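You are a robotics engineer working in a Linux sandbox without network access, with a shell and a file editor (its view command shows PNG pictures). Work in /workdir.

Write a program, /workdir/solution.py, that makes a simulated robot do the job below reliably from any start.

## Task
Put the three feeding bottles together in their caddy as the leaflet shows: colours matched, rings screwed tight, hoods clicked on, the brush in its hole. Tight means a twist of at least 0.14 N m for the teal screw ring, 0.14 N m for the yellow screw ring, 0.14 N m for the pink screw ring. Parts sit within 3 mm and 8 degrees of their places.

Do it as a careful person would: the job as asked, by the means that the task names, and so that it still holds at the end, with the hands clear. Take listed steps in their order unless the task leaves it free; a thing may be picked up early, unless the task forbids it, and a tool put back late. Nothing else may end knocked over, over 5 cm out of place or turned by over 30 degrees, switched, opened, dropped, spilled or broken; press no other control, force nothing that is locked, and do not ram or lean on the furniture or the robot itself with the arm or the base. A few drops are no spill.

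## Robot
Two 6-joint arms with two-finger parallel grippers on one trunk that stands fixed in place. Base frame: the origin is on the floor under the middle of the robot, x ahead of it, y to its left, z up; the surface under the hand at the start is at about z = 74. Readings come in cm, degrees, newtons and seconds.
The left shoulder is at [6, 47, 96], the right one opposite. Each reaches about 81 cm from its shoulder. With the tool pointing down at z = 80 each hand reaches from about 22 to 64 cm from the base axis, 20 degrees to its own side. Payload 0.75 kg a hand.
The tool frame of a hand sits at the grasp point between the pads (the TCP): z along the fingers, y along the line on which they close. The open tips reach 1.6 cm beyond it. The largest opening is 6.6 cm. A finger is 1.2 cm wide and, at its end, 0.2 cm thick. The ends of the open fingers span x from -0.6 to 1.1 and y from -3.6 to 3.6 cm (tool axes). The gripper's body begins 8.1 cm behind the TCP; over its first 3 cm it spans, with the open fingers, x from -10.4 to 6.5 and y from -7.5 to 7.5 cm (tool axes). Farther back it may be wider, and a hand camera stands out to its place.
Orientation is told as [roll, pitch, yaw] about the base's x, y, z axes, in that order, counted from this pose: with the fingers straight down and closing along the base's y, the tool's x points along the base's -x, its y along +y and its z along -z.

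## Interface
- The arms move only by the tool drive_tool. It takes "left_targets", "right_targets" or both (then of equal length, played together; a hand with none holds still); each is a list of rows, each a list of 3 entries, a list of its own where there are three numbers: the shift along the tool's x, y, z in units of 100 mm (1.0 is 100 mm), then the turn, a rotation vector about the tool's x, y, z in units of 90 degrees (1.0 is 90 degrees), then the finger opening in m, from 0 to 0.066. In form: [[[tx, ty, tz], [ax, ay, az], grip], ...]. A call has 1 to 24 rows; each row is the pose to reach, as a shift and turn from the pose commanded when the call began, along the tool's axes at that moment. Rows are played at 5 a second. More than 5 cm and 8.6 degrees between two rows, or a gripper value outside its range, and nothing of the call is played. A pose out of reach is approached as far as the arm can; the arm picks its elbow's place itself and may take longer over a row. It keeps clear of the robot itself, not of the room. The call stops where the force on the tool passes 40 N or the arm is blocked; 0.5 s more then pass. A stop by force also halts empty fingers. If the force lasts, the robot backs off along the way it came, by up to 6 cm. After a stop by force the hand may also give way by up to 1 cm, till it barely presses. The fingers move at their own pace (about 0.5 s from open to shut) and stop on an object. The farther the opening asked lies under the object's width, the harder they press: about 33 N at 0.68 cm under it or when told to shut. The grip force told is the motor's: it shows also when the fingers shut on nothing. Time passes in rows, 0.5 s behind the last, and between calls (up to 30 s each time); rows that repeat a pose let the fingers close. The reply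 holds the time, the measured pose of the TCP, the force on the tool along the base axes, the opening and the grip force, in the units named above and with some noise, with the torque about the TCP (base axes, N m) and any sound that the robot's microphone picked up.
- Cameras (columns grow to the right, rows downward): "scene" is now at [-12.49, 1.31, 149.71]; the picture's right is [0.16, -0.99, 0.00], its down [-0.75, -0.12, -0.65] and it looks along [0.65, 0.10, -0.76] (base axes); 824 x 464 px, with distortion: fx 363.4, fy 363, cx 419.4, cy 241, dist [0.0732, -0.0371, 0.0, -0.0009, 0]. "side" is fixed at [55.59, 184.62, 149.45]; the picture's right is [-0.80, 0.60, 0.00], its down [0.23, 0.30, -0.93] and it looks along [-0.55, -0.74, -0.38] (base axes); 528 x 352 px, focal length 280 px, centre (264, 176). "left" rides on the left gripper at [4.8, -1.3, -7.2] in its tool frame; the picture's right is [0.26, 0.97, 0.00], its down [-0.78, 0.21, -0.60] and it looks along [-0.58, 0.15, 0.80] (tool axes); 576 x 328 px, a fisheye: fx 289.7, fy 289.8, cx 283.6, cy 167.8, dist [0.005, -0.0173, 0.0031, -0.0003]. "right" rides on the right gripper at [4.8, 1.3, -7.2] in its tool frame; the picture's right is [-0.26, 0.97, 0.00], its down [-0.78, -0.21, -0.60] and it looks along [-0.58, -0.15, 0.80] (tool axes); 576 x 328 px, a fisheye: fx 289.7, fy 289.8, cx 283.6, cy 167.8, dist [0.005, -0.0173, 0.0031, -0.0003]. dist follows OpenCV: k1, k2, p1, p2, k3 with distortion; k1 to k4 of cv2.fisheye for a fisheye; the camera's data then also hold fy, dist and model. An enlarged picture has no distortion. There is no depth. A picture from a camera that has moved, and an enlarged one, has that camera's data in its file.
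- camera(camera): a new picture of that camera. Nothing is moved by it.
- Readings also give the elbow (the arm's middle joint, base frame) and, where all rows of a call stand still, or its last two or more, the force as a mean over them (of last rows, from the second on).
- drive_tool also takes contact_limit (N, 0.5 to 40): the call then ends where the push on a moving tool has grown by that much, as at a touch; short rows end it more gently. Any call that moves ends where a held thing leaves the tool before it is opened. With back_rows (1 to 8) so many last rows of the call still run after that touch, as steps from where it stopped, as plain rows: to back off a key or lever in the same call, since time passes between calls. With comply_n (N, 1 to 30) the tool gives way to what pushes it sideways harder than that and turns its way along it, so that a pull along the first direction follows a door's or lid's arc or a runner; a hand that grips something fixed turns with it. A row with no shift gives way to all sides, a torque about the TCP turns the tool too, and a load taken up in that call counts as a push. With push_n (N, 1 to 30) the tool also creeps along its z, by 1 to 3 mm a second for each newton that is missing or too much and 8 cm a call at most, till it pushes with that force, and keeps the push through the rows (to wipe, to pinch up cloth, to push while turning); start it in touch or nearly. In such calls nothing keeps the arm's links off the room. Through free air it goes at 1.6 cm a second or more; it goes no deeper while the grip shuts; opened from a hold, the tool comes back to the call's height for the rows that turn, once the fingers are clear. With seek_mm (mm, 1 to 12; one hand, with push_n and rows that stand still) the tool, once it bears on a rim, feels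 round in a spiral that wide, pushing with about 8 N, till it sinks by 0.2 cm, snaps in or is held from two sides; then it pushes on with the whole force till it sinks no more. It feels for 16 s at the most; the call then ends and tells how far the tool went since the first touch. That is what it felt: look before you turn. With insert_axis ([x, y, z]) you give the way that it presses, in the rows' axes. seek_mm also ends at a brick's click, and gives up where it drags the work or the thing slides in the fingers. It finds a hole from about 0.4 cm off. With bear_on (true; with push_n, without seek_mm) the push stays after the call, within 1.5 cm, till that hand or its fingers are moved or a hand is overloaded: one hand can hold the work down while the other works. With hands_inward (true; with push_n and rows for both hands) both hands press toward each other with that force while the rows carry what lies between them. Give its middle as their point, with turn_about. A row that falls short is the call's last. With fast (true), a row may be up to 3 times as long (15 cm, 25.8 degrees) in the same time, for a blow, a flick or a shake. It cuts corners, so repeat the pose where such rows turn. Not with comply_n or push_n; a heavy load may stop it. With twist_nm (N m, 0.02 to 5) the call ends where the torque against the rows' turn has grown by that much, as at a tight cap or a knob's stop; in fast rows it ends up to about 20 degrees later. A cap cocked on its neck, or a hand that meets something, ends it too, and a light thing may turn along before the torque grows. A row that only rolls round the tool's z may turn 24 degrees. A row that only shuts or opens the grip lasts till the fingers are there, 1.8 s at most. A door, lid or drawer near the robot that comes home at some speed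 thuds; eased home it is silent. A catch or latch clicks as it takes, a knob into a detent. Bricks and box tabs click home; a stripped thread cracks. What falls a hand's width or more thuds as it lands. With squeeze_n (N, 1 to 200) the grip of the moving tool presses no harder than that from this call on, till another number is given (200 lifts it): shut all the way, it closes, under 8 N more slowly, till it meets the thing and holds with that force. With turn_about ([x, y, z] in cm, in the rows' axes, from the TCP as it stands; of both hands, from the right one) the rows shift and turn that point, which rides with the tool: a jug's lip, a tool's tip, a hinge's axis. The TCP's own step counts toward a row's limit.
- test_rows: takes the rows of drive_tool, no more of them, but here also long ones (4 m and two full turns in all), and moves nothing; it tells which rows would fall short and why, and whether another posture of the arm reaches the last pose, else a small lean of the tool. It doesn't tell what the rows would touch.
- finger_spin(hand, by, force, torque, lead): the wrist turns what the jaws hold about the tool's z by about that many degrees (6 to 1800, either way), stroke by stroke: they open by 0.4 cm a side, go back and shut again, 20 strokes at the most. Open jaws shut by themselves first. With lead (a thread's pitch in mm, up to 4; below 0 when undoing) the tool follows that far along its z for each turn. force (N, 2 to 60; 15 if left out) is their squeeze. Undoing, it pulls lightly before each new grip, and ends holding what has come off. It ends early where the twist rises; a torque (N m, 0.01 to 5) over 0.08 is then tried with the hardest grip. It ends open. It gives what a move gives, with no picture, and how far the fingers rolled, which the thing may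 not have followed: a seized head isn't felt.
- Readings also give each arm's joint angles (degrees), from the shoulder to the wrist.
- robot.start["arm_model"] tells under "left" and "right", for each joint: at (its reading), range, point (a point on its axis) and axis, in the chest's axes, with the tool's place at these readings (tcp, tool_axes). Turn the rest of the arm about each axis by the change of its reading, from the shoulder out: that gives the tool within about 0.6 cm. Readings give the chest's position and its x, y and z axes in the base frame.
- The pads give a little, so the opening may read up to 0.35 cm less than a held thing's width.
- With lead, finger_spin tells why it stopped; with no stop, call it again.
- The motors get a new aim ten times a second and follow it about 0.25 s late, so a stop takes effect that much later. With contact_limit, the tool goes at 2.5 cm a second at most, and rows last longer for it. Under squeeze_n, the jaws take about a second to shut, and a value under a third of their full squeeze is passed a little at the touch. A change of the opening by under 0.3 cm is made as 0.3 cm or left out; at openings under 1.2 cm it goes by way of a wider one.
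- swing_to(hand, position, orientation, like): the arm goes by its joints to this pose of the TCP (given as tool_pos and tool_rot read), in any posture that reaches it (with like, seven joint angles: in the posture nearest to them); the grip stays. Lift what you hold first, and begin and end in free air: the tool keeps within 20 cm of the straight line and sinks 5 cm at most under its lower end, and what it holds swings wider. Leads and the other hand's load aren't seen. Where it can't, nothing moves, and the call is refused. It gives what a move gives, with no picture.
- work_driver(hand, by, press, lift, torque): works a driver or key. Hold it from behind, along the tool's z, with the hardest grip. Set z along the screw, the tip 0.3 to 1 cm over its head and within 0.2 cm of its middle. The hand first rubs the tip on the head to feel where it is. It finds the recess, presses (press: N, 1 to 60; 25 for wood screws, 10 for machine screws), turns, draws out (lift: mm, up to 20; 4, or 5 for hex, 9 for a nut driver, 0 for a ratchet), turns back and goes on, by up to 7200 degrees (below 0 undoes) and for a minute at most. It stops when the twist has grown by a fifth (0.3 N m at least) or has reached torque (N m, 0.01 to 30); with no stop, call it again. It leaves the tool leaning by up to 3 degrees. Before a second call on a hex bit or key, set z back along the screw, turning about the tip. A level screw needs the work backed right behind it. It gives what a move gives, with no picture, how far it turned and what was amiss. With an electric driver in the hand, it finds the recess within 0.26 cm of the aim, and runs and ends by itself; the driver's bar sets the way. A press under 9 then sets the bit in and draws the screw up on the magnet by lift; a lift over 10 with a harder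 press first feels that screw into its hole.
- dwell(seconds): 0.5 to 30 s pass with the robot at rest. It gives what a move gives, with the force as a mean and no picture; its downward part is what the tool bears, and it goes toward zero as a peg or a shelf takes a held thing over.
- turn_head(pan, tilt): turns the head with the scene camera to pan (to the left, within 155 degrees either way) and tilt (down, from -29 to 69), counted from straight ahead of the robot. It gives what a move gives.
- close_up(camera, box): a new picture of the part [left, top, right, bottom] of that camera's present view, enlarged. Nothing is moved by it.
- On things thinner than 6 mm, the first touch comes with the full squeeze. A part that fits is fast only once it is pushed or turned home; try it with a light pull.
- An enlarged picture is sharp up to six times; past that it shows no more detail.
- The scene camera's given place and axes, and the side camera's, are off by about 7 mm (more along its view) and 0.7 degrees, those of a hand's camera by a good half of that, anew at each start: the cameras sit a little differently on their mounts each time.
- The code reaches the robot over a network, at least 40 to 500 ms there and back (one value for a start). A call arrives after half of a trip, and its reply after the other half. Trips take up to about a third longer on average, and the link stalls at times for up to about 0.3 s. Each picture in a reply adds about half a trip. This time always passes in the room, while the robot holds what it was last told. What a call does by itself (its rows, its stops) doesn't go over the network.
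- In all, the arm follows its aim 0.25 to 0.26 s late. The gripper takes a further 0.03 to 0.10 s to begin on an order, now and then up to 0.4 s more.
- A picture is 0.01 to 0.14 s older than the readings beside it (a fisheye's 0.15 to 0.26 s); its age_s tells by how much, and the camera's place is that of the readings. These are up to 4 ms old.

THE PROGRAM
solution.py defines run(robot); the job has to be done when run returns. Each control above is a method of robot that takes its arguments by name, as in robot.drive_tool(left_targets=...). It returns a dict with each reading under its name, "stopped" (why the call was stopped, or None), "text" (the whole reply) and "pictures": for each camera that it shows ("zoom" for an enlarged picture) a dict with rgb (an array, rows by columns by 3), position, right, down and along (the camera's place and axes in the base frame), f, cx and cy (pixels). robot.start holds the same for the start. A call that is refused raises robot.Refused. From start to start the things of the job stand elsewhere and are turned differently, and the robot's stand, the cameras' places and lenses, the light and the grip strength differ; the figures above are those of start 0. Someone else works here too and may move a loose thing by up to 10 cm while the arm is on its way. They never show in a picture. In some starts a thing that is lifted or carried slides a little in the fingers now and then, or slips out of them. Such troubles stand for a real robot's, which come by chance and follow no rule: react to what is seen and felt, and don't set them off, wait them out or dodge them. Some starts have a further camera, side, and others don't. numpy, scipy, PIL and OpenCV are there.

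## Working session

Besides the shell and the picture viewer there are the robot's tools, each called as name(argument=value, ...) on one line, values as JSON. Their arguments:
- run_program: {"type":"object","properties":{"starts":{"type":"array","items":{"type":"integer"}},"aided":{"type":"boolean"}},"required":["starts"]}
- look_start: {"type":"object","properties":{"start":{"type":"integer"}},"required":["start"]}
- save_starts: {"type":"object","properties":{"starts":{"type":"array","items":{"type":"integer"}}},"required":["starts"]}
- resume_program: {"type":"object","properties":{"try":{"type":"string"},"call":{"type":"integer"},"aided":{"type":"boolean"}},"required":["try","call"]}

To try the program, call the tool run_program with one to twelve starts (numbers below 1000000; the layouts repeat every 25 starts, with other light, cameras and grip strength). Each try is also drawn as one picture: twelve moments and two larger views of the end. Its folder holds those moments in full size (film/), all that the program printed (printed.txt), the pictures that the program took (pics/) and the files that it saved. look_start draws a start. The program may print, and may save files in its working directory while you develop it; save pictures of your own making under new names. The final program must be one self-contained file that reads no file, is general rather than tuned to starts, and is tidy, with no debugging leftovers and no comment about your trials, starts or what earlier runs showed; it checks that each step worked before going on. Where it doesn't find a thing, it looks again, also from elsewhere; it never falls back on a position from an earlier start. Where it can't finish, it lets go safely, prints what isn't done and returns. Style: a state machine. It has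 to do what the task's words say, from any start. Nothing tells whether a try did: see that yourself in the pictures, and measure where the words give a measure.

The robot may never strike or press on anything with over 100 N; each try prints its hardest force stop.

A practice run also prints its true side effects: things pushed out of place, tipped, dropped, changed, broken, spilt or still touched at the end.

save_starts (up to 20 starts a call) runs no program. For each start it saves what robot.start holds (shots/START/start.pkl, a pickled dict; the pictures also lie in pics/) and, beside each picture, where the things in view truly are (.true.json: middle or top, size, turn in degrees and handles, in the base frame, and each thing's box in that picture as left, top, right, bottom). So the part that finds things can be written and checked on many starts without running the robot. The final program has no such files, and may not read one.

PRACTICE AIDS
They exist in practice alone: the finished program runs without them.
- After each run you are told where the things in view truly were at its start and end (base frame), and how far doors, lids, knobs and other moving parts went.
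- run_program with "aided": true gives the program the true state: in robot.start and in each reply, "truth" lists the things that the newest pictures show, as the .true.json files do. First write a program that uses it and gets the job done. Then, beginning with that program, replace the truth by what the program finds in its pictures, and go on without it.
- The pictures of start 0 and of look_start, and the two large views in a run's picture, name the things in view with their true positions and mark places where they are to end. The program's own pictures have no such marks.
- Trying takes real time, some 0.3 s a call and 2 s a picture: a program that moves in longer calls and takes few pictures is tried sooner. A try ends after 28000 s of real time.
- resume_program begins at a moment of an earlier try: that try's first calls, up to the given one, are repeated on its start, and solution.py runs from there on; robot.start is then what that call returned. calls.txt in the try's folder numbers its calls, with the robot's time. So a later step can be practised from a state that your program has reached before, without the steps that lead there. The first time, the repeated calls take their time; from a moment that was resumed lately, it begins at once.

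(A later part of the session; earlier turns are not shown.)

```bash
cd /workdir && cat src/d_parts.py
```

```text
# ---------------------------------------------------------------- the parts

class Shape:
    """A solid of revolution about z, given by its outline of (radius, height) points."""

    STEP, FLOOR = 0.05, -8.0

    def __init__(self, outline):
        self.outline = a = np.array(outline, float)
        self.width = a[:, 0].max()
        self.centre = np.array([0, 0, (a[:, 1].min() + a[:, 1].max()) / 2])
        self.radius = norm(a - self.centre[1:]).max()
        grid = np.stack(np.meshgrid(np.arange(0, 11, self.STEP), np.arange(self.FLOOR, 20, self.STEP)), -1)
        least, inside = np.full(grid.shape[:2], np.inf), np.zeros(grid.shape[:2], bool)
        for p, q in zip(a, np.roll(a, -1, 0)):
            if p[0] > 0 or q[0] > 0:
                share = np.clip((grid - p) @ (q - p) / ((q - p) @ (q - p)), 0, 1)
                least = np.minimum(least, norm(grid - p - share[..., None] * (q - p)))
            if p[1] != q[1]:
                share = (grid[..., 1] + 1e-6 - p[1]) / (q[1] - p[1])
                inside ^= (share >= 0) & (share < 1) & (grid[..., 0] < p[0] + share * (q[0] - p[0]))
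        self.table = np.where(inside, -least, least).astype(np.float32)

    def distance(self, points):
        """Signed distance of points in the shape's own axes."""
        at = [(points[..., 2] - self.FLOOR) / self.STEP, np.hypot(points[..., 0], points[..., 1]) / self.STEP]
        return map_coordinates(self.table, at, order=1, mode="nearest", prefilter=False)

    def graze(self, eyes, rays, step=0.16):
        """How near each ray passes (below zero: through it), where, and the normal there; in own axes."""
        eyes = np.broadcast_to(eyes, rays.shape)
        depth = np.sum((self.centre - eyes) * rays, -1)
        rows = np.arange(len(rays))
        for offsets in (np.arange(-self.radius, self.radius + step, step), np.linspace(-step, step, 9)):
            depths = depth[:, None] + offsets
            d = self.distance(eyes[:, None] + depths[..., None] * rays[:, None])
            depth = depths[rows, d.argmin(1)]
        touch = eyes + depth[:, None] * rays
        across = unit(np.cross(rays, [0.31, 0.52, 0.79]))
        normal = sum(way * (self.distance(touch + 0.03 * way) - self.distance(touch - 0.03 * way))[:, None] / 0.06
                     for way in (across, np.cross(rays, across)))
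        return d.min(1), touch, normal

    def skin(self, spacing):
        """Points spread over the surface."""
        points = []
        for p, q in zip(self.outline, self.outline[1:]):
            for r, z in np.linspace(p, q, int(norm(q - p) / spacing) + 1, endpoint=False):
                count = int(2 * math.pi * r / spacing) + 1
                points.append(about(2, np.arange(count) * 360 / count)[:, :, 0] * r + [0, 0, z])
        return np.vstack(points)


class Sleeve:
    """The coloured cup round a bottle's foot. Only its outside shows; the clear wall bleaches the rest."""

    width, low, high = 2.7, 0.05, 4.58
    centre = np.array([0, 0, (low + high) / 2])
    radius = math.hypot(width, (high - low) / 2)

    def graze(self, eyes, rays, step=None):
        eyes = np.broadcast_to(eyes, rays.shape)
        level = np.maximum(norm(rays[:, :2]), 1e-3)
        nearest = eyes - rays * (np.sum(eyes[:, :2] * rays[:, :2], 1) / level ** 2)[:, None]
        aside = norm(nearest[:, :2])
        chord = rays * (np.sqrt(np.maximum(self.width ** 2 - aside ** 2, 0)) / level)[:, None]
        entry, leaving = nearest - chord, nearest + chord
        by_bottom = (eyes[:, 2] < self.low) & (entry[:, 2] < self.centre[2])
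        entry = np.where(by_bottom[:, None], leaving, entry)
        entry[by_bottom, 2] = np.minimum(entry[by_bottom, 2], self.centre[2] - 0.01)
        outward = unit(entry * [1, 1, 0])
        rim = unit(np.cross(rays, np.cross(UP, outward)))
        rim = rim * np.sign(rim[:, 2:] * (entry[:, 2:] - self.centre[2]))
        end = np.where(entry[:, 2] > self.centre[2], self.high, self.low)
        over = (entry[:, 2] - end) * rim[:, 2]
        at_rim = (over > aside - self.width)[:, None]
        return (np.maximum(over, aside - self.width),
                np.where(at_rim, self.width * outward + end[:, None] * UP, nearest),
                np.where(at_rim, rim, unit(nearest * [1, 1, 0])))


OUTLINES = {
    "bottle": [(0, 0), (2.5, 0), (2.7, 0.2), (2.7, 8.2), (2.1, 9.3), (2.1, 10.8), (1.7, 10.8), (1.7, 9.2),
               (2.4, 8.0), (2.4, 0.3), (0, 0.3)],
    "vent": [(0, 0), (0.3, 0), (0.4, 0.12), (0.4, 5.4), (1.45, 5.4), (1.65, 5.7), (1.65, 6.2), (2.0, 6.2),
             (2.0, 6.5), (1.06, 6.5), (1.06, 7.28), (0.9, 7.5), (0, 7.5)],
    "teat": [(0, 0), (2.0, 0), (2.0, 0.33), (1.48, 0.33), (1.48, 1.4), (1.4, 1.63), (0.58, 2.55), (0.55, 3.15),
             (0.59, 3.55), (0.55, 3.75), (0.3, 4.0), (0, 4.0)],
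    "ring": [(2.15, 0), (2.5, 0), (2.58, 0.1), (2.58, 1.92), (2.5, 2.0), (2.2, 2.0), (2.2, 2.62), (2.1, 2.7),
             (1.55, 2.7), (1.55, 2.3), (2.0, 2.3), (2.15, 1.9)],
    "hood": [(0, 0), (2.55, 0), (2.55, 2.7), (2.0, 3.95), (1.7, 4.2), (0, 4.2)],
    "brush": [(0, 0), (0.45, 0), (0.6, 0.2), (0.6, 6.6), (0.3, 7.5), (0.15, 8.2), (1.0, 8.3), (1.0, 10.2),
              (0.4, 11.8), (0, 11.8)],
}
BODIES = {kind: Shape(outline) for kind, outline in OUTLINES.items()}
SOLID_BOTTLE = Shape(OUTLINES["bottle"][:6] + [(0, 10.8)])
PAINTED = dict(BODIES, bottle=Sleeve(), brush=Shape(OUTLINES["brush"][:5] + [(0, 7.5)]))
PAINTS = {"bottle": COLOURS, "vent": ["purple"] * 3, "teat": ["tan"] * 3, "ring": COLOURS, "hood": COLOURS,
          "brush": ["orange"]}
SKINS = {kind: shape.skin(0.6) for kind, shape in BODIES.items()}
# The ways in which a part can rest on a level top: the angle of its axis from the vertical.
RESTS = {"bottle": (0, 90), "vent": (75, 0), "teat": (0, 113), "ring": (0, 180, 90), "hood": (0, 180, 90),
         "brush": (0, 88)}


def resting(kind, place, tilt, azimuth=0.0):
    """The pose of a part that rests with its middle over a place on a level top."""
    axes = about(2, azimuth) @ about(1, tilt)
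    middle = axes @ BODIES[kind].centre
    return pose(axes, np.asarray(place) - [middle[0], middle[1], (SKINS[kind] @ axes[2]).min()])


def fit_shape(shape, start, eyes, rays, scales, spread=(3, 3, 3, 30, 30, 30)):
    """Move a shape till the rays graze it; spread tells how far it may lie from its start.

    All outlines may lie a pixel or so too far in or out. Gives the pose and the share of the rays that fit."""
    middle = pose(position=shape.centre)
    first = at = start @ middle
    stiffness = np.diag(np.r_[spread, 0.001] ** -2)
    for scale in scales:
        axes = at[:3, :3]
        own_eyes, own_rays = (eyes - at[:3, 3]) @ axes + shape.centre, rays @ axes
        miss, touch, normal = shape.graze(own_eyes, own_rays, max(0.12, min(scale, 0.3)))
        slope = np.c_[normal @ axes.T, np.radians(np.cross(touch - shape.centre, normal)) @ axes.T,
                      norm(touch - own_eyes)]
        weight = 60 / len(rays) / scale ** 2 / (1 + (miss / scale) ** 2) ** 2
        drift = np.r_[at[:3, 3] - first[:3, 3], turn_of(axes @ first[:3, :3].T), 0]
        at = nudged(at, np.linalg.solve(slope.T @ (weight[:, None] * slope) + stiffness,
                                        slope.T @ (weight * miss) - stiffness @ drift)[:6])
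    return at @ inverse(middle), np.mean(1 / (1 + (miss / scale) ** 2))


def edge_rays(views, masks, centre, radius, most):
    """Eyes and rays of the masks' outlines that pass near a point."""
    eyes, rays = [np.zeros((0, 3))], [np.zeros((0, 3))]
    for view, mask in zip(views, masks):
        found = view.rays(view.outline(mask))
        found = found[(norm(np.cross(centre - view.eye, found)) < radius) & (found @ (centre - view.eye) > 0)]
        rays.append(found[np.random.default_rng(0).permutation(len(found))[:most]])
        eyes.append(np.tile(view.eye, (len(rays[-1]), 1)))
    return np.vstack(eyes), np.vstack(rays)


def middle_of(kind, place):
    return apply(place, PAINTED[kind].centre[None])[0]


def passing(shape, place, eye, rays, within=0.7):
    """For each ray: how near it passes a placed shape, and at what depth."""
    centre = apply(place, shape.centre[None])[0] - eye
    miss, depth = norm(np.cross(centre, rays)) - shape.radius, rays @ centre
    near = (miss < within) & (depth > 0)
    miss[~near] = np.maximum(miss[~near], within)
    if near.any():
        own_eye = (eye - place[:3, 3]) @ place[:3, :3]
        miss[near], touch, _ = shape.graze(own_eye, rays[near] @ place[:3, :3], 0.25)
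        depth[near] = norm(touch - own_eye)
    return miss, depth


def refined(kind, place, views, masks, spread, scales=(0.4, 0.25, 0.15, 0.1, 0.07, 0.05, 0.05)):
    """A part's pose fitted to the outlines near it, and the share of them that fits."""
    shape = PAINTED[kind]
    eyes, rays = edge_rays(views, masks, middle_of(kind, place), shape.radius + 0.3 + 2 * scales[0],
                           60 + 240 // len(views))
    return fit_shape(shape, place, eyes, rays, scales, spread) if len(rays) > 15 else (place, 0.0)


def right_way_round(kind, place, views):
    """A lying bottle's sleeve looks much alike both ways round; the clear body tells which is right."""
    if kind != "bottle" or abs(place[2, 2]) > 0.7:
        return place
    heights = np.linspace(5.0, 10.6, 28)
    widths = np.interp(heights, [8.2, 9.3], [2.7, 2.05])

    def evidence(bottle):
        steps, line = [], apply(bottle, heights[:, None] * UP)
        for view in views:
            across = unit(np.cross(bottle[:3, 2], line - view.eye))
            for side in (1, -1):
                offsets = side * (widths[:, None] + np.linspace(-0.3, 0.2, 9))
                pixels = view.pixels(line[:, None] + offsets[..., None] * across[:, None])
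                shades = view.sample(view.hsv[2], pixels)[view.shows(~view.blind, pixels).all(1)]
                steps += list(abs(shades[:, 2:] - shades[:, :-2]).max(1))
        return np.percentile(steps, 40) if len(steps) > 10 else 0.012

    return max((place, place @ pose(about(0, 180), [0, 0, Sleeve.low + Sleeve.high])), key=evidence)
```

```bash
cd /workdir && cat src/e_scene.py
```

```text
# ---------------------------------------------------------------- the scene

# The caddy is fixed to a mat that carries three pegs and the brush's stand (in the caddy's axes).
MAT_LOW, MAT_HIGH = np.array([-22.2, -38.3, -4.0]), np.array([10.9, 33.6, -3.0])
PEG = Shape([(0, 0), (1.05, 0), (1.05, 5.5), (0, 5.5)])
BRUSH_STAND = Shape([(0.65, 0), (1.2, 0), (1.2, 2), (0.65, 2)])
POSTS = [(PEG, (-16.0, 20.25)), (PEG, (-5.5, 20.25)), (PEG, (5.0, 20.25)), (BRUSH_STAND, (-15.0, -14.8))]
# The leaflet leans back; its axes start at the middle one of the three discs printed on it.
DISC_LEVEL, DISC_RADIUS, DISC_PITCH, LEAFLET_LEAN = 1.15, 1.6, 5.1, 29
LEAFLET_LOW, LEAFLET_HIGH = np.array([0, -12.4, -5.8]), np.array([12, 29.8, 25.0])
# The plate that carries the arms, with the margin that the robot keeps from it (in the base frame).
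ROBOT_PLATE = np.array([[-25, -64, 70], [17.8, 64, 83.8]])
# Room that is kept out of until it has been seen.
UNSEEN = np.array([[-35, -70, -4], [40, 70, 9.5]])
LEAFLET_UNSEEN = np.array([[16, -40, -4], [40, 40, 22]])


class Part:
    def __init__(self, kind, paint):
        self.kind, self.paint = kind, paint
        self.pose = None
        self.seated = False
        self.hole = None

    def __str__(self):
        return f"{self.paint} {self.kind}"

    @property
    def middle(self):
        return middle_of(self.kind, self.pose)


class Scene:
    """What is known of the work place: the fixtures and where each part is."""

    def __init__(self, caddy):
        self.parts = [Part(kind, paint) for kind, paints in PAINTS.items() for paint in paints]
        self.boxes = {"unseen": (caddy, *UNSEEN), "leaflet": (caddy, *LEAFLET_UNSEEN)}
        self.anchor(caddy)

    def anchor(self, caddy):
        """Put the fixtures where this pose of the caddy has them."""
        self.caddy = caddy
        self.table, self.mat = caddy[2, 3] + MAT_LOW[2], caddy[2, 3] + MAT_HIGH[2]
        self.boxes.update(caddy=(caddy, CADDY_LOW, CADDY_HIGH), mat=(caddy, MAT_LOW, MAT_HIGH),
                          robot=(pose(), *ROBOT_PLATE))
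        self.posts = [(shape, caddy @ pose(position=[*place, MAT_HIGH[2]])) for shape, place in POSTS]

    def local(self, point):
        return (point - self.caddy[:3, 3]) @ self.caddy[:3, :3]

    def spot(self, x, y, z=MAT_HIGH[2]):
        return self.caddy[:3, 3] + self.caddy[:3, :3] @ [x, y, z]

    def floor_at(self, point):
        local = self.local(point)[:2]
        return self.mat if np.all((local > MAT_LOW[:2]) & (local < MAT_HIGH[:2])) else self.table

    def find_leaflet(self, views):
        rows = [row_of_dots(view, self.caddy[2, 3] + DISC_LEVEL, DISC_RADIUS, DISC_PITCH) for view in views]
        rows = [row[0] for row in rows if row and 10 < self.local(row[0][:3, 3])[0] < 29]
        if rows:
            row = np.median(rows, 0)
            axes = about(2, math.degrees(math.atan2(row[1, 0], row[0, 0]))) @ about(1, LEAFLET_LEAN)
            self.boxes["leaflet"] = (pose(axes, row[:3, 3]), LEAFLET_LOW, LEAFLET_HIGH)

    # -- room

    def height(self, points):
        """The distance of points from the table and the mat."""
        return self.clearance(points, ["caddy", "leaflet", "unseen", "robot", PEG, BRUSH_STAND, *self.parts])

    def solids(self, without=()):
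        return ([post for post in self.posts if post[0] not in without]
                + [(BODIES[part.kind], part.pose) for part in self.parts
                   if part.pose is not None and part not in without])

    def clearance(self, points, without=(), cap=6.0):
        """The distance of points from everything known, up to a cap."""
        flat = points.reshape(-1, 3)
        least = np.minimum(flat[:, 2] - self.table, cap) if "table" not in without else np.full(len(flat), cap)
        for name, (place, low, high) in self.boxes.items():
            if name not in without:
                beyond = abs(apply(inverse(place), flat) - (low + high) / 2) - (high - low) / 2
                near = np.maximum(np.maximum(beyond[:, 0], beyond[:, 1]), beyond[:, 2]) < cap
                beyond = beyond[near]
                least[near] = np.minimum(least[near], norm(np.maximum(beyond, 0)) + np.minimum(beyond.max(1), 0))
        x, y, z = flat.T.copy()
        for shape, place in self.solids(without):
            centre, reach = apply(place, shape.centre[None])[0], shape.radius + cap
            near = np.flatnonzero(z < centre[2] + reach)
            near = near[(x[near] - centre[0]) ** 2 + (y[near] - centre[1]) ** 2 < reach ** 2]
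            if len(near):
                least[near] = np.minimum(least[near], shape.distance(apply(inverse(place), flat[near])))
        return least.reshape(points.shape[:-1])

    def hidden(self, eye, rays, depths, without=()):
        """Which rays meet something known before their depth."""
        blocked = np.zeros(len(rays), bool)
        for shape, place in self.solids(without):
            miss, depth = passing(shape, place, eye, rays, 0.1)
            blocked |= (miss < 0.1) & (depth < depths)
        for name, (place, low, high) in self.boxes.items():
            way = rays @ place[:3, :3] + 1e-9
            crossings = (np.array([low, high])[:, None] - apply(inverse(place), eye[None])) / way
            enters, leaves = crossings.min(0).max(1), crossings.max(0).min(1)
            blocked |= (enters < leaves) & (enters > 0) & (enters < depths) & (name not in without)
        return blocked

    def can_rest(self, kind, place):
        """Whether a part at this pose touches something and sinks into nothing."""
        skin = apply(place, SKINS[kind])
        hollow = ["caddy"] if kind in ("bottle", "brush") else []
        return self.clearance(skin).min() < 0.7 and self.clearance(skin, hollow).min() > -0.9

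    # -- finding the parts

    def agreement(self, kind, place, views, masks, without=()):
        """How well a placed part covers its colour (0 to 1), and how many views' worth of it is in sight."""
        shape, centre = PAINTED[kind], middle_of(kind, place)
        spots = np.stack(np.meshgrid(*[np.linspace(-1, 1, 30) * (shape.radius + 0.6)] * 2, [0]), -1).reshape(-1, 3)
        hits = total = sight = 0.0
        for view, mask in zip(views, masks):
            points = centre + spots @ frame_on(centre - view.eye).T
            if not view.inside(view.pixels(points)).any():
                continue
            miss, depth = passing(shape, place, view.eye, unit(points - view.eye))
            points, miss, depth = points[miss < 0.5], miss[miss < 0.5], depth[miss < 0.5]
            pixels, within = view.pixels(points), miss < 0
            painted = view.shows(mask, pixels)
            plain = view.shows(view.readable if kind == "ring" else ~view.blind, pixels)
            if (plain & within).any():
                plain &= (painted & within) | ~self.hidden(view.eye, unit(points - view.eye), depth, without)
                hits += np.sum(painted & within) / within.sum()
                total += np.sum(plain & (within | painted)) / within.sum()
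                sight += np.sum(plain & within) / within.sum()
        return hits / max(total, 0.05), sight

    def unexplained(self, view, paint, without=()):
        """The pixels of a colour that no known part accounts for."""
        mask = view.masks[paint]
        pixels = np.argwhere(mask[1::3, 1::3])
        taken = np.zeros(mask[1::3, 1::3].shape, np.uint8)
        for part in self.parts:
            if part.paint == paint and part.pose is not None and part not in without and len(pixels):
                shape = SOLID_BOTTLE if part.kind == "bottle" else BODIES[part.kind]
                under = passing(shape, part.pose, view.eye, view.rays(3 * pixels[:, ::-1] + 1), 0.2)[0] < 0.15
                taken[tuple(pixels[under].T)] = 1
        taken = cv2.dilate(cv2.resize(taken, mask.shape[::-1], interpolation=cv2.INTER_NEAREST), np.ones((5, 5)))
        return mask & (taken == 0)

    def patches(self, views, masks):
        """The thickest points of coloured patches over the work place, thickest first: (view number, pixel)."""
        found = []
        for number, (view, mask) in enumerate(zip(views, masks)):
            whole = filled(mask).astype(np.uint8)
            thickness = cv2.distanceTransform(whole, cv2.DIST_L2, 3)
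            count, labels, stats, _ = cv2.connectedComponentsWithStats(whole)
            for label in np.flatnonzero(stats[1:, 4] > 60) + 1:
                pixel = np.unravel_index(np.argmax(thickness * (labels == label)), mask.shape)
                place = view.on_level(pixel[::-1], self.table + 3)
                scale, local = norm(place - view.eye) / view.lens["f"], self.local(place)
                if (stats[label, 4] * scale ** 2 > 2.4 and thickness[pixel] * scale > 0.3
                        and MAT_LOW[0] - 7 < local[0] < 38 and abs(local[1]) < 66):
                    found.append((-thickness[pixel] * scale, number, pixel[::-1]))
        return [(number, np.array(pixel, float)) for _, number, pixel in sorted(found)]

    def guesses(self, kinds, view, mask, pixel):
        """Placed parts whose outline fits the patch at a pixel of one view: (kind, pose)."""
        floor = self.floor_at(view.on_level(pixel, self.table + 2.5))
        eyes, rays = edge_rays([view], [mask], view.on_level(pixel, floor + 2), 4 + 3 * ("vent" in kinds), 100)
        fits = {}
        for kind in kinds if len(rays) > 15 else ():
            shape = PAINTED[kind]
            for tilt in RESTS[kind]:
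                for azimuth in range(0, 360, 45) if tilt % 180 else [0]:
                    start = resting(kind, [0, 0, floor], tilt, azimuth)
                    thick = apply(start, np.array([[0, 0, 6.2 if kind == "vent" else shape.centre[2]]]))[0]
                    if kind == "bottle":
                        thick -= shape.width * unit(np.cross(start[:3, 2], np.cross(view.rays(pixel), start[:3, 2])))
                    start = shifted(start, view.on_level(pixel, thick[2]) - thick)
                    place, share = fit_shape(shape, start, eyes, rays, (1.2, 0.8, 0.5, 0.3, 0.2, 0.12),
                                             (3, 3, 0.25, 6, 6, 30))
                    fits.setdefault((kind, tilt), []).append((share, kind, place))
        fits = [max(same, key=lambda fit: fit[0]) for same in fits.values()]
        best = max([fit[0] for fit in fits], default=0)
        return [fit[1:] for fit in fits if fit[0] > max(0.25, 0.7 * best)]

    def judged(self, kind, place, views, masks, **options):
        """A pose fitted to all the views, and its merit; None where it does not hold up."""
        place, share = refined(kind, place, views, masks, **options)
        turned = right_way_round(kind, place, views)
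        if turned is not place:
            place, share = refined(kind, turned, views, masks, **options)
        cover, sight = self.agreement(kind, place, views, masks)
        if cover < 0.64 or sight < 0.5 or not self.can_rest(kind, place):
            return None
        return cover + 0.3 * share - 0.04 / sight + 0.03 * (place[2, 2] > 0.85), kind, place

    def candidates(self, paint, views, former):
        """Placed parts that would explain the patches of a colour, best first: (merit, kind, pose)."""
        masks = [self.unexplained(view, paint) for view in views]
        kinds = [kind for kind in PAINTS if paint in PAINTS[kind]]
        found = [self.judged(kind, place, views, masks, spread=(1, 1, 0.3, 6, 6, 6)) for kind, place in former]
        tried = []
        for number, pixel in self.patches(views, masks):
            view = views[number]
            spot, ray = view.on_level(pixel, self.table + 3), view.rays(pixel)
            settled = any(fit and fit[0] > 1.05 and norm(np.cross(middle_of(*fit[1:]) - view.eye, ray)) < 3.2
                          for fit in found[len(former):])
            if not settled and sum(norm(spot - old) < 2.5 for old in tried) < 3:
                tried.append(spot)
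                found += [self.judged(kind, place, views, masks, spread=(3, 3, 0.6, 10, 10, 10))
                          for kind, place in self.guesses(kinds, view, masks[number], pixel)]
        return sorted(filter(None, found), key=lambda fit: -fit[0])

    def search(self, paint, views, former, out_of_sight):
        """Give the patches of a colour to the parts that are lost or out of sight; gives the parts found."""
        free = [part for part in self.parts if part.paint == paint and (part.pose is None or part in out_of_sight)]
        known = [(part.kind, former[part]) for part in free if part in former]
        found, spots = [], []
        for merit, kind, place in self.candidates(paint, views, known) if free else ():
            spot = middle_of(kind, place)

            def remoteness(part):
                if part in former:
                    return norm(middle_of(kind, former[part]) - spot)
                return 15 if part.pose is None else 20 + norm(part.middle - spot)

            if all(norm(spot - other) > 3.2 for other in spots):
                spots.append(spot)
                owners = [part for part in free if part.kind == kind and part not in found
                          and (part.pose is None or merit > 0.95)]
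                if owners:
                    found.append(min(owners, key=remoteness))
                    found[-1].pose = place
        return found

    def observe(self, views, target=None):
        """Bring the loose parts up to date with these views; gives those that were seen."""
        seen, out_of_sight, former = [], [], {}
        for part in self.parts:
            if part.pose is not None and not part.seated:
                masks = [self.unexplained(view, part.paint, [part]) for view in views]
                cover, sight = self.agreement(part.kind, part.pose, views, masks, [part])
                if sight < 0.5:
                    out_of_sight.append(part)
                elif cover > 0.8 and part is not target:
                    seen.append(part)
                else:
                    former[part] = part.pose
        for part in former:
            part.pose = None
        paints = dict.fromkeys(part.paint for part in self.parts)
        while paints:
            found = [part for paint in paints for part in self.search(paint, views, former, out_of_sight)]
            seen, out_of_sight = seen + found, [part for part in out_of_sight if part not in found]
            paints = dict.fromkeys(part.paint for part in self.parts if part.pose is None and found)
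        return seen
```

```bash
cd /workdir && cat src/f_plan.py
```

```text
# ---------------------------------------------------------------- planning

def hand_balls(arm, opening):
    """Balls (x, y, z, radius) in tool axes that fill the hand; those of its body include a margin."""
    levels = FINGER.reshape(3, 4, 3)[::-1]
    balls = []
    for z in (1.47, 1.0, 0.35, -0.6, -1.9, -3.6):
        (back, inner), (front, outer) = [[np.interp(z, levels[:, 0, 2], levels[:, corner, axis]) for axis in (0, 1)]
                                         for corner in (0, 3)]
        radius = (outer - inner) / 2
        balls += [[x, side * (opening / 2 + inner + radius), z, radius]
                  for x in np.linspace(back + radius, front - radius, 3) for side in (1, -1)]
    balls += [[x, side * (opening / 2 + 1.6), -6.3, 1.8] for x in (-1.6, 0.6) for side in (1, -1)]
    balls += [[x, y, -9.2, 2.0] for x in (-2.3, 1.3) for y in np.linspace(-6.3, 6.3, 7)]
    balls += [[5.1, -1.3 * arm.side, -7.5, 2.3], [3.8, -1.3 * arm.side, -10, 2.3]]
    balls += [[x, 0, -11.4, 3.4] for x in (-9.7, -7, -4)] + [[0, 0, z, 4.2] for z in (-13, -16.5, -20)]
    return np.array(balls)


class Hold:
    """A way to hold a part. The fingers close across its axis; slant is their angle from that axis.

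    Their tips reach past the axis by depth. Where they come from the part's top they stay above its
    height low, from its bottom under high; with low equal to high they aim at that height."""

    def __init__(self, slant, roll, low, high, depth, width, play, cost, seats):
        axes = pointing(0, slant, roll)
        reach = depth * math.cos(math.radians(slant)) + 0.65 * math.sin(math.radians(slant)) * np.sign(90.1 - slant)
        self.height = (low if slant <= 90 else high) + reach * (low != high)
        self.tool = pose(axes, self.height * UP - axes @ [0.2, 0, 1.6 - depth])
        self.slant, self.roll, self.width, self.cost, self.seats = slant, roll, width, cost, seats
        self.opening = min(width + play, FULL_OPENING)


def holds_on(low, high, depth, width, slants, best, cost=0.0, seats=(0, 180), play=1.8):
    return [Hold(slant, roll, low, high, depth, width, play, cost + abs(slant - best) / 25 + roll / 180,
                 roll in seats and slant < 80) for slant in slants for roll in (0, 180)]


def tight_holds(heights, width, slants, depth=0.5):
    return [hold for height in heights
            for hold in holds_on(height, height, depth, width, range(*slants, 5), 90, 3.0, (), 1.0)]


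STEEP = (0, 15, 25, 35, 45, 55, 65)
HOLDS = {
    "bottle": (holds_on(4.9, 8.0, 1.5, 5.4, (25, 35, 45, 55, 65, 75, 90, 105, 120, 135), 40, seats=[0])
               + holds_on(2.5, 5.0, 1.2, 5.4, (45, 60, 75, 90, 105, 120, 130, 140), 90, 0.5, ())),
    "vent": (holds_on(6.62, 7.5, 0.7, 2.1, STEEP, 30)
             + holds_on(6.35, 6.35, 0.7, 4.0, (30, 45, 60, 75, 90, 105, 120, 135), 75, 1.0, (), 1.4)
             + holds_on(3.6, 3.6, 0.5, 0.8, (70, 80, 90, 100, 110, 120, 135), 90, 1.5, (), 1.3)),
    "teat": (holds_on(0.45, 1.4, 0.9, 2.96, STEEP, 25)
             + holds_on(2.6, 3.9, 0.6, 1.15, (50, 70, 90, 110), 60, 2.5)),
    "ring": holds_on(0.35, 2.0, 0.9, 5.16, STEEP + (115, 135, 150), 25),
    "hood": holds_on(0.6, 3.0, 1.0, 5.1, STEEP + (115, 135, 150), 25),
    "brush": holds_on(4.0, 6.0, 1.2, 1.2, (35, 45, 55, 65, 75, 90, 110, 130), 45),
}
# Shallower holds for getting a part out of a tight corner.
TIGHT_HOLDS = {
    "bottle": tight_holds((2.0, 4.0, 7.0), 5.4, (30, 150), 0.8),
    "vent": (tight_holds([7.3], 2.1, (20, 70)) + tight_holds([6.35], 4.0, (20, 150))
             + tight_holds((2.5, 3.5, 4.2), 0.8, (55, 145), 0.4)),
    "teat": tight_holds([1.2], 2.96, (0, 70)) + tight_holds([3.3], 1.15, (15, 130)),
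    "ring": tight_holds([1.55], 5.16, (0, 180)) + tight_holds([2.55], 4.4, (20, 60), 0.4),
    "hood": tight_holds((1.6, 2.2), 5.1, (0, 180), 0.6),
    "brush": tight_holds((3.0, 5.0), 1.2, (40, 140)),
}
TURNING_HOLDS = holds_on(0.35, 2.0, 1.1, 5.16, range(0, 75, 10), 0, play=1.0)
STROKE_STEP, LONGEST_STROKE = 5, 120
STANDOFF, LIFT = 7.0, 3.0
RELAY_RESTS = {"bottle": (0, 90), "vent": (75,), "teat": (0,), "ring": (0,), "hood": (0,), "brush": (88,)}
RELAY_COST = 6.0
WHOLE_BOTTLE = Shape([(0, 0), (2.7, 0), (2.7, 14), (1.7, 15.4), (0, 15.4)])


class Planner:
    """Chooses holds, places to set a part down on its way, and paths."""

    def __init__(self, scene, arms):
        self.scene, self.arms = scene, arms

    def grasp_cost(self, arm, hold, tools, part, place, rise):
        """How awkward it is to take or leave a part at a place from these tool poses; infinite if it cannot be."""
        cost = np.full(len(tools), np.inf)
        able = np.flatnonzero((tools[:, 2, 2] < -0.2) & (arm.ease(tools) > 0))
        if len(able):
            tools, balls = tools[able], hand_balls(arm, hold.opening)
            ease = arm.ease(np.stack([tools, backed(tools, STANDOFF), shifted(tools, rise * UP)])).min(0)
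            points = apply(np.stack([backed(tools, d) for d in (0, 1.5, 3.5, 6)]), balls[:, :3])
            room = (self.scene.clearance(points, [part, "table", "mat"]) - balls[:, 3]).min((0, 2))
            own = (BODIES[part.kind].distance(apply(inverse(place), points)) - balls[:, 3]).min((0, 2))
            ground = (self.scene.height(points[0]) - balls[:, 3]).min(1)
            awkward = (6 * np.maximum(1 - room, 0) ** 2 + 8 * np.maximum(0.25 - ground, 0)
                       + 20 * np.maximum(0.08 - own, 0) + np.maximum(1 - ease, 0)
                       + abs(arm.joints_for(tools)[0][:, 3]) / 80 + 2 * abs(tools[:, 2, 1]))
            cost[able] = np.where((ease > 0) & (np.min([room, ground, own], 0) > -0.3), awkward, np.inf)
        return cost

    def grasps(self, part, place, holds, rise=LIFT, step=10):
        """For each arm and hold, the least cost of a grasp at a place."""
        around = place @ pose(about(2, np.arange(0, 360, step)))
        return np.array([[self.grasp_cost(arm, hold, around @ hold.tool, part, place, rise).min() + hold.cost / 2
                          for hold in holds] for arm in self.arms])

    def grasp(self, arm, hold, part, place, rise=LIFT, near=None):
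        """The best tool pose for a hold at a place; with near, one that differs little from that pose."""
        tools = place @ pose(about(2, np.arange(0, 360, 2.5))) @ hold.tool
        cost = self.grasp_cost(arm, hold, tools, part, place, rise)
        if near is not None:
            cost += norm(turn_of(tools[:, :3, :3] @ near[:3, :3].T)) / 12
        if not np.isfinite(cost.min()):
            raise Setback(f"there is no room for the {arm.name} hand at the {part}")
        return tools[cost.argmin()]

    def stroke(self, ring):
        """The best arm and hold for turning a ring, and the tool poses of its longest clockwise stroke."""
        around = ring.pose @ pose(about(2, -np.arange(0, 360, STROKE_STEP)))
        best, most = None, 0
        for arm, hold in itertools.product(self.arms, TURNING_HOLDS):
            tools = around @ hold.tool
            fine = (self.grasp_cost(arm, hold, tools, ring, ring.pose, -1.5) < 3) & (arm.ease(tools) > 0.5)
            fine &= abs(arm.joints_for(tools)[0][:, 4]) > 25
            runs = np.cumprod([np.roll(fine, -k) for k in range(LONGEST_STROKE // STROKE_STEP + 1)], 0).sum(0)
            firsts = np.flatnonzero(runs == runs.max())
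            merit = STROKE_STEP * (runs.max() - 1) - hold.slant - hold.roll / 9
            if runs.max() > 6 and (best is None or merit > most):
                best, most = (arm, hold, np.roll(tools, -firsts[len(firsts) // 2], 0)[:runs.max()]), merit
        if best is None:
            raise Setback(f"there is no room to turn the {ring}")
        return best

    def openings(self, part):
        """The holds that come into question for a part as it lies, and their costs for each arm."""
        holds = HOLDS[part.kind]
        costs = self.grasps(part, part.pose, holds, step=5)
        if costs.min() > 5:
            tight = self.grasps(part, part.pose, TIGHT_HOLDS[part.kind], step=5)
            best = np.argsort(tight.min(0))[:10]
            holds, costs = holds + [TIGHT_HOLDS[part.kind][k] for k in best], np.c_[costs, tight[:, best]]
        return holds, costs

    def free_places(self, part, count=5):
        """Poses in which a part can be set down with room round it."""
        scene = self.scene
        spots = np.array([scene.spot(x, y) for x in np.arange(-17, 2, 2.0) for y in np.arange(-32, 29, 2.0)])
        room = scene.clearance(spots + UP, [part, "table", "mat"], 8.0)
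        merit = room - 0.04 * norm((spots - [40, 0, 0])[:, :2])
        places = []
        for _ in range(count):
            best = np.argmax(merit)
            merit[norm(spots - spots[best]) < 9] = -np.inf
            for tilt in RELAY_RESTS[part.kind]:
                for azimuth in range(0, 360, 30) if tilt else [0]:
                    place = resting(part.kind, spots[best], tilt, azimuth)
                    skin = apply(place, SKINS[part.kind])
                    if (scene.clearance(skin, [part, "table", "mat"]).min() > 1.0
                            and scene.local(skin)[:, 0].min() > MAT_LOW[0]):
                        places.append(place)
        return places

    def walled_in(self, part, seats):
        """Whether the bottles, once they stand at their seats, would be in the way of taking a part."""
        posts, now = self.scene.posts, self.openings(part)[1].min()
        self.scene.posts = posts + [(WHOLE_BOTTLE, seat) for seat in seats]
        later = self.openings(part)[1].min()
        self.scene.posts = posts
        return later > now + 2

    def first_move(self, part, seat, rise, shunned, aside=False):
        """The first move of the cheapest way to a seat: (arm, hold, place to put the part), or None.

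        shunned lists the arms and holds that have failed. With aside, that move only sets the part down in the open."""
        holds, start = self.openings(part)
        start += [[shunned.count((arm, hold)) * 3 for hold in holds] for arm in self.arms]
        places = [seat]
        costs = [self.grasps(part, seat, holds, rise) + [0 if hold.seats else np.inf for hold in holds]]
        if aside or (start + costs[0]).min() > RELAY_COST + 2:
            places += self.free_places(part)
            costs += [self.grasps(part, place, holds) for place in places[1:]]
        costs = np.array(costs)
        steps = (costs[:, None] + costs[None]).min((2, 3)) + RELAY_COST
        onward = np.r_[0, np.full(len(places) - 1, np.inf)]
        for _ in range(3):
            onward = np.minimum(onward, (steps + onward).min(1))
        total = start + costs + onward[:, None, None]
        total[0] += np.inf if aside else 0
        k, i, j = np.unravel_index(total.argmin(), total.shape)
        return (self.arms[i], holds[j], places[k]) if np.isfinite(total.min()) else None

    # -- paths and places to look from

    def room(self, balls, tools, without=()):
        """How near balls that ride with the tool come to anything, for each tool pose."""
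        return (self.scene.clearance(apply(tools, balls[:, :3]), without) - balls[:, 3]).min(-1)

    def route(self, arm, goal, balls, without=()):
        """Joint angles to pass on the way to a goal. The arm rears up at the shoulder as far as it needs to."""
        start, end = arm.q, arm.joints_for(goal)[0]
        ends = self.room(balls, arm.tool_at(np.array([start, end])), without)
        rear = np.array([0, -1.0, 0, 0, 0, 0])
        best, most = None, -np.inf
        for first, last in sorted(itertools.product((0, 5, 11, 18, 27, 38, 50), repeat=2), key=sum):
            corners = [start] + [start + first * rear] * (first > 0) + [end + last * rear] * (last > 0) + [end]
            tools = arm.tool_at(np.vstack([np.linspace(a, b, int(abs(b - a).max() / 2.5) + 2)
                                           for a, b in zip(corners, corners[1:])]))
            away = norm(tools[:, None, :3, 3] - tools[[0, -1], :3, 3])
            wanted = np.minimum((np.minimum(ends, 1.0) - 0.3 + 0.15 * away).min(1), 1.5)
            spare = (self.room(balls, tools, without) - wanted).min()
            if spare > most:
                best, most = corners[1:], spare
            if spare > 0:
                break
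        return best

    def viewpoints(self, arm, target, distances, balls, rolls=(0,), without=()):
        """Tool poses with room round them that look at a target, and the camera's places there."""
        tools = np.vstack([looking_at(arm, target, distance, np.arange(-180, 180, 10), tilt, roll)
                           for distance in distances for tilt in range(0, 70, 10) for roll in rolls])
        tools = tools[(arm.ease(tools) > 0.3) & (abs(arm.joints_for(tools)[0][:, 3]) < 70)]
        tools = tools[self.room(balls, tools, without) > 1.5]
        return tools, (tools @ arm.camera_mount())[:, :3, 3]
```

```bash
cd /workdir && cat src/g_job.py
```

```text
# ---------------------------------------------------------------- the job

WORK_TOP = 74.0
CADDY_TOP = WORK_TOP - MAT_LOW[2]
# For each kind of part: the height of its seat over the caddy's top, how far over the seat it is clear
# of everything, how far over the seat it first meets its guide, and the squeeze that it is held with.
Fitting = collections.namedtuple("Fitting", "height rise entry squeeze")
FITTINGS = {"bottle": Fitting(-2.3, 4.0, 2.3, 25), "vent": Fitting(2.3, 7.5, 0.9, 14),
            "teat": Fitting(8.8, 2.5, 1.1, 8), "ring": Fitting(7.9, 6.0, 1.0, 20),
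            "hood": Fitting(8.9, 5.0, 0.8, 12), "brush": Fitting(-2.3, 4.0, 2.3, 20)}


def in_short_order(arm, tools):
    """Numbers of the tool poses, each time going on to the nearest."""
    q, at, left, order = arm.joints_for(tools)[0], arm.q, list(range(len(tools))), []
    while left:
        order.append(left.pop(int(np.argmin(norm(q[left] - at)))))
        at = q[order[-1]]
    return order


class Job:
    """The state machine. Each state is a method that gives the next state."""

    def __init__(self, robot):
        self.robot = robot
        self.arms = [Arm(robot, name) for name in HANDS]
        self.scene = Scene(pose(position=[53, 0, CADDY_TOP]))
        self.planner = Planner(self.scene, self.arms)
        self.sightings = []
        self.colours = None
        self.rounds = 0
        self.shunned = collections.defaultdict(list)
        self.part = self.arm = self.hold = self.place = self.hole = None
        self.held = None
        self.views = []

    # -- moving and looking

    def travel(self, arm, goal):
        for other in self.arms:
            if other is not arm:
                self.park(other)
        self.go(arm, goal)

    def go(self, arm, goal):
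        path, at = [], arm.q
        balls, without = hand_balls(arm, arm.gap), []
        if arm is self.arm and self.held is not None:
            load = apply(self.held, SKINS[self.part.kind][::3])
            balls, without = np.vstack([balls, np.c_[load, np.full(len(load), 0.3)]]), [self.part]
        for corner in self.planner.route(arm, goal, balls, without):
            path += list(arm.joint_path(at, corner))
            at = corner
        stopped = arm.follow(path)
        if stopped:
            raise Setback(f"the {arm.name} arm was stopped on its way: {stopped}")

    def park(self, arm):
        rest = pose(pointing(0, 0), [28, 47 * arm.side, 112])
        if arm.aim is None:
            arm.swing(rest)
        elif gap_between(arm.tool, rest)[0] > 5:
            self.go(arm, rest)

    def look(self, arm, points, margin=6):
        arm.note(self.robot.dwell(seconds=0.5))
        return photograph(arm, points, margin)

    def sight(self, arm, margin=12):
        """Look at the caddy and calibrate on it; gives the view, or None if the caddy was not found."""
        view = self.look(arm, apply(self.scene.caddy, CADDY_CORNERS), margin)
        found = sight_caddy(view, CADDY_TOP)
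        if found is None:
            return None
        camera, info, self.colours = found
        if not any(other.arm is arm for other, _, _ in self.sightings):
            arm.white = white_of(view, camera)
        caddy = self.scene.caddy
        if not self.sightings:
            caddy = view.camera @ inverse(camera)
            caddy = pose(about(2, math.degrees(math.atan2(caddy[1, 0], caddy[0, 0]))), caddy[:3, 3])
        self.sightings.append((view, camera, info))
        caddy[2, 3] = CADDY_TOP
        self.scene.anchor(calibrate(self.arms, self.sightings, caddy)[0])
        return view

    def slide(self, goal, pace=1.0, **options):
        """Move the working hand along a straight line."""
        stopped = self.arm.follow(self.arm.line(goal, pace), **options)
        if stopped:
            raise Setback(f"the {self.arm.name} hand was stopped at the {self.part}: {stopped}")

    def look_at_part(self, arm=None):
        return self.look(arm or self.arm, ball(self.part.middle, PAINTED[self.part.kind].radius + 2.5))

    def seat(self, kind, hole):
        along = BRUSH_HOLE_Y if kind == "brush" else DOTS[hole, 1]
        return pose(position=self.scene.spot(0, along, FITTINGS[kind].height))

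    def hole_for(self, part):
        """The hole of a part's colour, or else the nearest one that lacks such a part."""
        if part.paint in COLOURS:
            return self.colours.index(part.paint)
        taken = [other.hole for other in self.scene.parts if other.kind == part.kind and other.seated]
        return min(set(range(3)) - set(taken), key=lambda hole: abs(DOTS[hole, 1] - self.scene.local(part.middle)[1]))

    def side_view(self, tool):
        """A tool pose that shows the part clearly, from another side than the hand at that pose does."""
        arm, part = self.arm, self.part
        tools, eyes = self.planner.viewpoints(arm, part.middle, (19, 25), hand_balls(arm, arm.gap),
                                              (self.hold.roll - 30, self.hold.roll + 30))
        if not len(tools):
            return None
        apart = angle(eyes - part.middle, (tool @ arm.camera_mount())[:3, 3] - part.middle)
        cost = abs(apart - 50) / 10 + norm(arm.joints_for(tools)[0] - arm.joints_for(tool)[0]) / 50
        order = np.argsort(cost)[:25]
        points = ball(part.middle, 1.5)
        cost = [cost[k] + 6 * self.scene.hidden(eyes[k], unit(points - eyes[k]), norm(points - eyes[k]) - 1.5,
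                                                [part, "mat"]).mean() for k in order]
        return tools[order[np.argmin(cost)]]

    def follow_part(self, view):
        """Sharpen the part's pose with one more view; false if it is no longer where it was."""
        part, scene = self.part, self.scene
        self.views.append(view)
        masks = [scene.unexplained(view, part.paint, [part]) for view in self.views]
        place, share = refined(part.kind, part.pose, self.views, masks, (1, 1, 0.3, 6, 6, 6))
        cover, sight = scene.agreement(part.kind, place, self.views[-1:], masks[-1:], [part])
        note("follow", part, place[:3, 3], place[:3, 2], f"moved {middle_of(part.kind, place) - part.middle} share {share:.2f} cover {cover:.2f} sight {sight:.2f}")  # dev
        if cover < 0.64 and sight > 0.15:
            return False
        part.pose = place
        return True

    def look_in_hand(self):
        """Measure how the part sits between the fingers."""
        arm, part, shape = self.arm, self.part, PAINTED[self.part.kind]
        part.pose = arm.tool @ self.held
        view = self.look(arm, ball(part.middle, shape.radius + 1))
        mask = self.scene.unexplained(view, part.paint, [part])
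        eyes, rays = edge_rays([view], [mask], part.middle, shape.radius + 1.2, 400)
        if len(rays) < 30:
            raise Setback(f"the {part} does not show in the hand")
        held, share = fit_shape(shape, self.held, apply(inverse(view.tool), eyes), rays @ view.tool[:3, :3],
                                (0.5, 0.3, 0.2, 0.12, 0.08, 0.05, 0.04, 0.04), (0.4, 0.15, 0.4, 2, 6, 2))
        cover = self.scene.agreement(part.kind, view.tool @ held, [view], [mask], [part])[0]
        note("in hand", held[:3, 3], held[:3, 2], f"moved {held[:3, 3] - self.held[:3, 3]} {angle(held[:3, 2], self.held[:3, 2]):.1f} share {share:.2f} cover {cover:.2f} gap {arm.gap}")  # dev
        self.held = held
        self.hold = copy.copy(self.hold)
        self.hold.tool = inverse(held)

    # -- states

    def begin(self):
        for arm in self.arms:
            self.park(arm)
        return self.find_caddy

    def find_caddy(self):
        for arm in self.arms:
            for distance, azimuth, tilt in itertools.product((42, 36, 48), (40, 25, 55), (25, 15)):
                tool = looking_at(arm, self.scene.caddy[:3, 3], distance, -azimuth * arm.side, tilt, 30 * arm.side)
                if arm.ease(tool) > 0:
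                    self.travel(arm, tool)
                    if self.sight(arm, 60):
                        break
            else:
                raise Setback("the caddy was not found")
            self.learn(arm)
        return self.survey

    def learn(self, arm, count=13):
        """Calibrate an arm on the caddy, from postures that differ as much as they can."""
        tools = self.planner.viewpoints(arm, self.scene.spot(-1, -2, 0), (28, 33, 40), hand_balls(arm, arm.gap),
                                        (-135, -90, -45, 0, 45, 90, 135, 180))[0]
        tools = tools[angle(tools[:, :3, 2], -UP) < 55]
        q = arm.joints_for(tools)[0] / [15, 12, 25, 35, 25, 90]
        chosen = [int(np.argmin(norm(q - q.mean(0))))]
        while len(chosen) < count:
            chosen.append(int(np.argmax(norm(q[:, None] - q[chosen]).min(1))))
        for k in in_short_order(arm, tools[chosen]):
            self.travel(arm, tools[chosen[k]])
            self.sight(arm)

    def survey(self):
        """Look over the whole work place, every part of it from two sides."""
        views = []
        for arm in self.arms[::-1]:
            shots = []
            for x, y, swing in itertools.product((-13, 11), (9, 32), (-1, 1)):
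                target = self.scene.spot(x, y * arm.side - 2)
                tools, eyes = self.planner.viewpoints(arm, target, [44], hand_balls(arm, arm.gap))
                outward = about(2, swing * (45 + 17 * self.rounds)) @ unit((target - arm.shoulder) * [1, 1, 0])
                shots.append((tools[np.argmin(angle(target - eyes, 0.6 * outward - UP))], target))
            for k in in_short_order(arm, np.array([tool for tool, _ in shots])):
                self.travel(arm, shots[k][0])
                views.append(self.look(arm, ball(shots[k][1], 21)))
        self.rounds += 1
        self.scene.boxes.pop("unseen", None)
        self.scene.find_leaflet(views)
        self.scene.observe(views)
        return self.choose

    def choose(self):
        """Take the next part in the leaflet's order, and plan its first move."""
        scene, planner = self.scene, self.planner
        loose = [part for part in scene.parts if not part.seated]
        if not loose:
            return None
        due = [part for part in loose if part.kind == loose[0].kind and part.pose is not None]
        if not due:
            return self.survey
        if due[0].kind == "bottle":
            seats = [self.seat("bottle", self.hole_for(part)) for part in due]
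            behind = [part for part in loose if part.pose is not None and scene.local(part.middle)[0] > 0]
            walled = [part for part in behind if planner.walled_in(part, seats)]
            due = [part for part in walled if part not in due] + sorted(due, key=lambda part: part not in walled)
        for part in due:
            hole = self.hole_for(part)
            seat = self.seat(part.kind, hole)
            move = planner.first_move(part, seat, FITTINGS[part.kind].rise, self.shunned[part],
                                      aside=part.kind != loose[0].kind)
            if move:
                self.part, (self.arm, self.hold, self.place) = part, move
                self.hole = hole if self.place is seat else None
                note("move", part, self.arm.name, self.hold.slant, self.hold.roll, self.hold.width, "hole", self.hole, self.place[:3, 3])  # dev
                return self.inspect
        raise Setback(f"no way was found to take a {due[0].kind}")

    def inspect(self):
        """Look at the part from the side, and then from where the fingers will come."""
        arm, part = self.arm, self.part
        self.views = []
        tool = self.planner.grasp(arm, self.hold, part, part.pose)
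        aside = self.side_view(backed(tool, STANDOFF))
        if aside is not None:
            self.travel(arm, aside)
            if not self.follow_part(self.look_at_part()):
                raise Setback(f"the {part} is not where it was")
        arm.opening = self.hold.opening
        tool = self.planner.grasp(arm, self.hold, part, part.pose, near=tool)
        self.travel(arm, backed(tool, STANDOFF))
        if not self.follow_part(self.look_at_part()):
            raise Setback(f"the {part} is not where it was")
        return self.take

    def take(self):
        """Bring the fingers round the part, shut them and lift."""
        arm, part, hold = self.arm, self.part, self.hold
        tool = self.planner.grasp(arm, hold, part, part.pose, near=arm.tool)
        self.slide(backed(tool, 3.2))
        if not self.follow_part(self.look_at_part()):
            raise Setback(f"the {part} is not where it was")
        tool = self.planner.grasp(arm, hold, part, part.pose, near=arm.tool)
        arm.settle(backed(tool, 3.0), 0.12, 2)
        self.slide(tool, 0.6)
        miss = arm.settle(tool, 0.1, 3)
        gap = arm.grip(0, squeeze_n=FITTINGS[part.kind].squeeze)
        note(f"gripped {gap} of {hold.width} miss {miss:.2f}", arm.tool[:3, 3] - tool[:3, 3])  # dev
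        if not hold.width - 1.0 < gap < hold.width + 0.5 or gap < 0.25:
            raise Setback(f"the fingers missed the {part}")
        held = inverse(arm.tool) @ part.pose
        self.held = pose(aligning(held[:3, 2], held[:3, 2] * [1, 0, 1]) @ held[:3, :3], held[:3, 3] * [1, 0, 1])
        self.slide(shifted(arm.tool, LIFT * UP))
        self.look_in_hand()
        return self.carry

    def carry(self):
        """Bring the part over its place."""
        rise = LIFT if self.hole is None else FITTINGS[self.part.kind].rise
        tool = self.planner.grasp(self.arm, self.hold, self.part, self.place, rise)
        self.travel(self.arm, shifted(tool, rise * UP))
        self.look_in_hand()
        return self.lower

    def lower(self):
        """Set the part down on its place."""
        arm, part = self.arm, self.part
        entry = 0 if self.hole is None else FITTINGS[part.kind].entry
        tool = self.planner.grasp(arm, self.hold, part, self.place, 0, near=arm.tool)
        arm.settle(shifted(tool, (arm.tool[2, 3] - tool[2, 3]) * UP), 0.15, 2, 0.5)
        self.slide(shifted(tool, (entry + 0.5) * UP), 0.7)
        miss = arm.settle(shifted(tool, (entry + 0.4) * UP))
        self.slide(shifted(tool, -0.3 * UP), 0.3)
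        arm.note(self.robot.dwell(seconds=0.5))
        note(f"lowered, miss {miss:.2f}", arm.tool[:3, 3] - tool[:3, 3], arm.reply[arm.name + "_contact_force"])  # dev
        part.pose = arm.tool @ self.held
        return self.release

    def release(self):
        """Open the fingers, draw them back and see where the part has come to rest."""
        arm, part = self.arm, self.part
        self.held = None
        arm.grip(self.hold.opening)
        self.slide(backed(arm.tool, STANDOFF))
        self.views = []
        self.follow_part(self.look_at_part())
        note("rests", part.pose[:3, 3] - self.place[:3, 3], angle(part.pose[:3, 2], self.place[:3, 2]))  # dev
        if self.hole is not None:
            part.pose, part.seated, part.hole = self.place, True, self.hole
        if part.kind == "ring" and part.seated:
            return None
        return self.choose

    def run(self):
        state = self.begin
        while state:
            state = state()


def run(robot):
    Job(robot).run()
```

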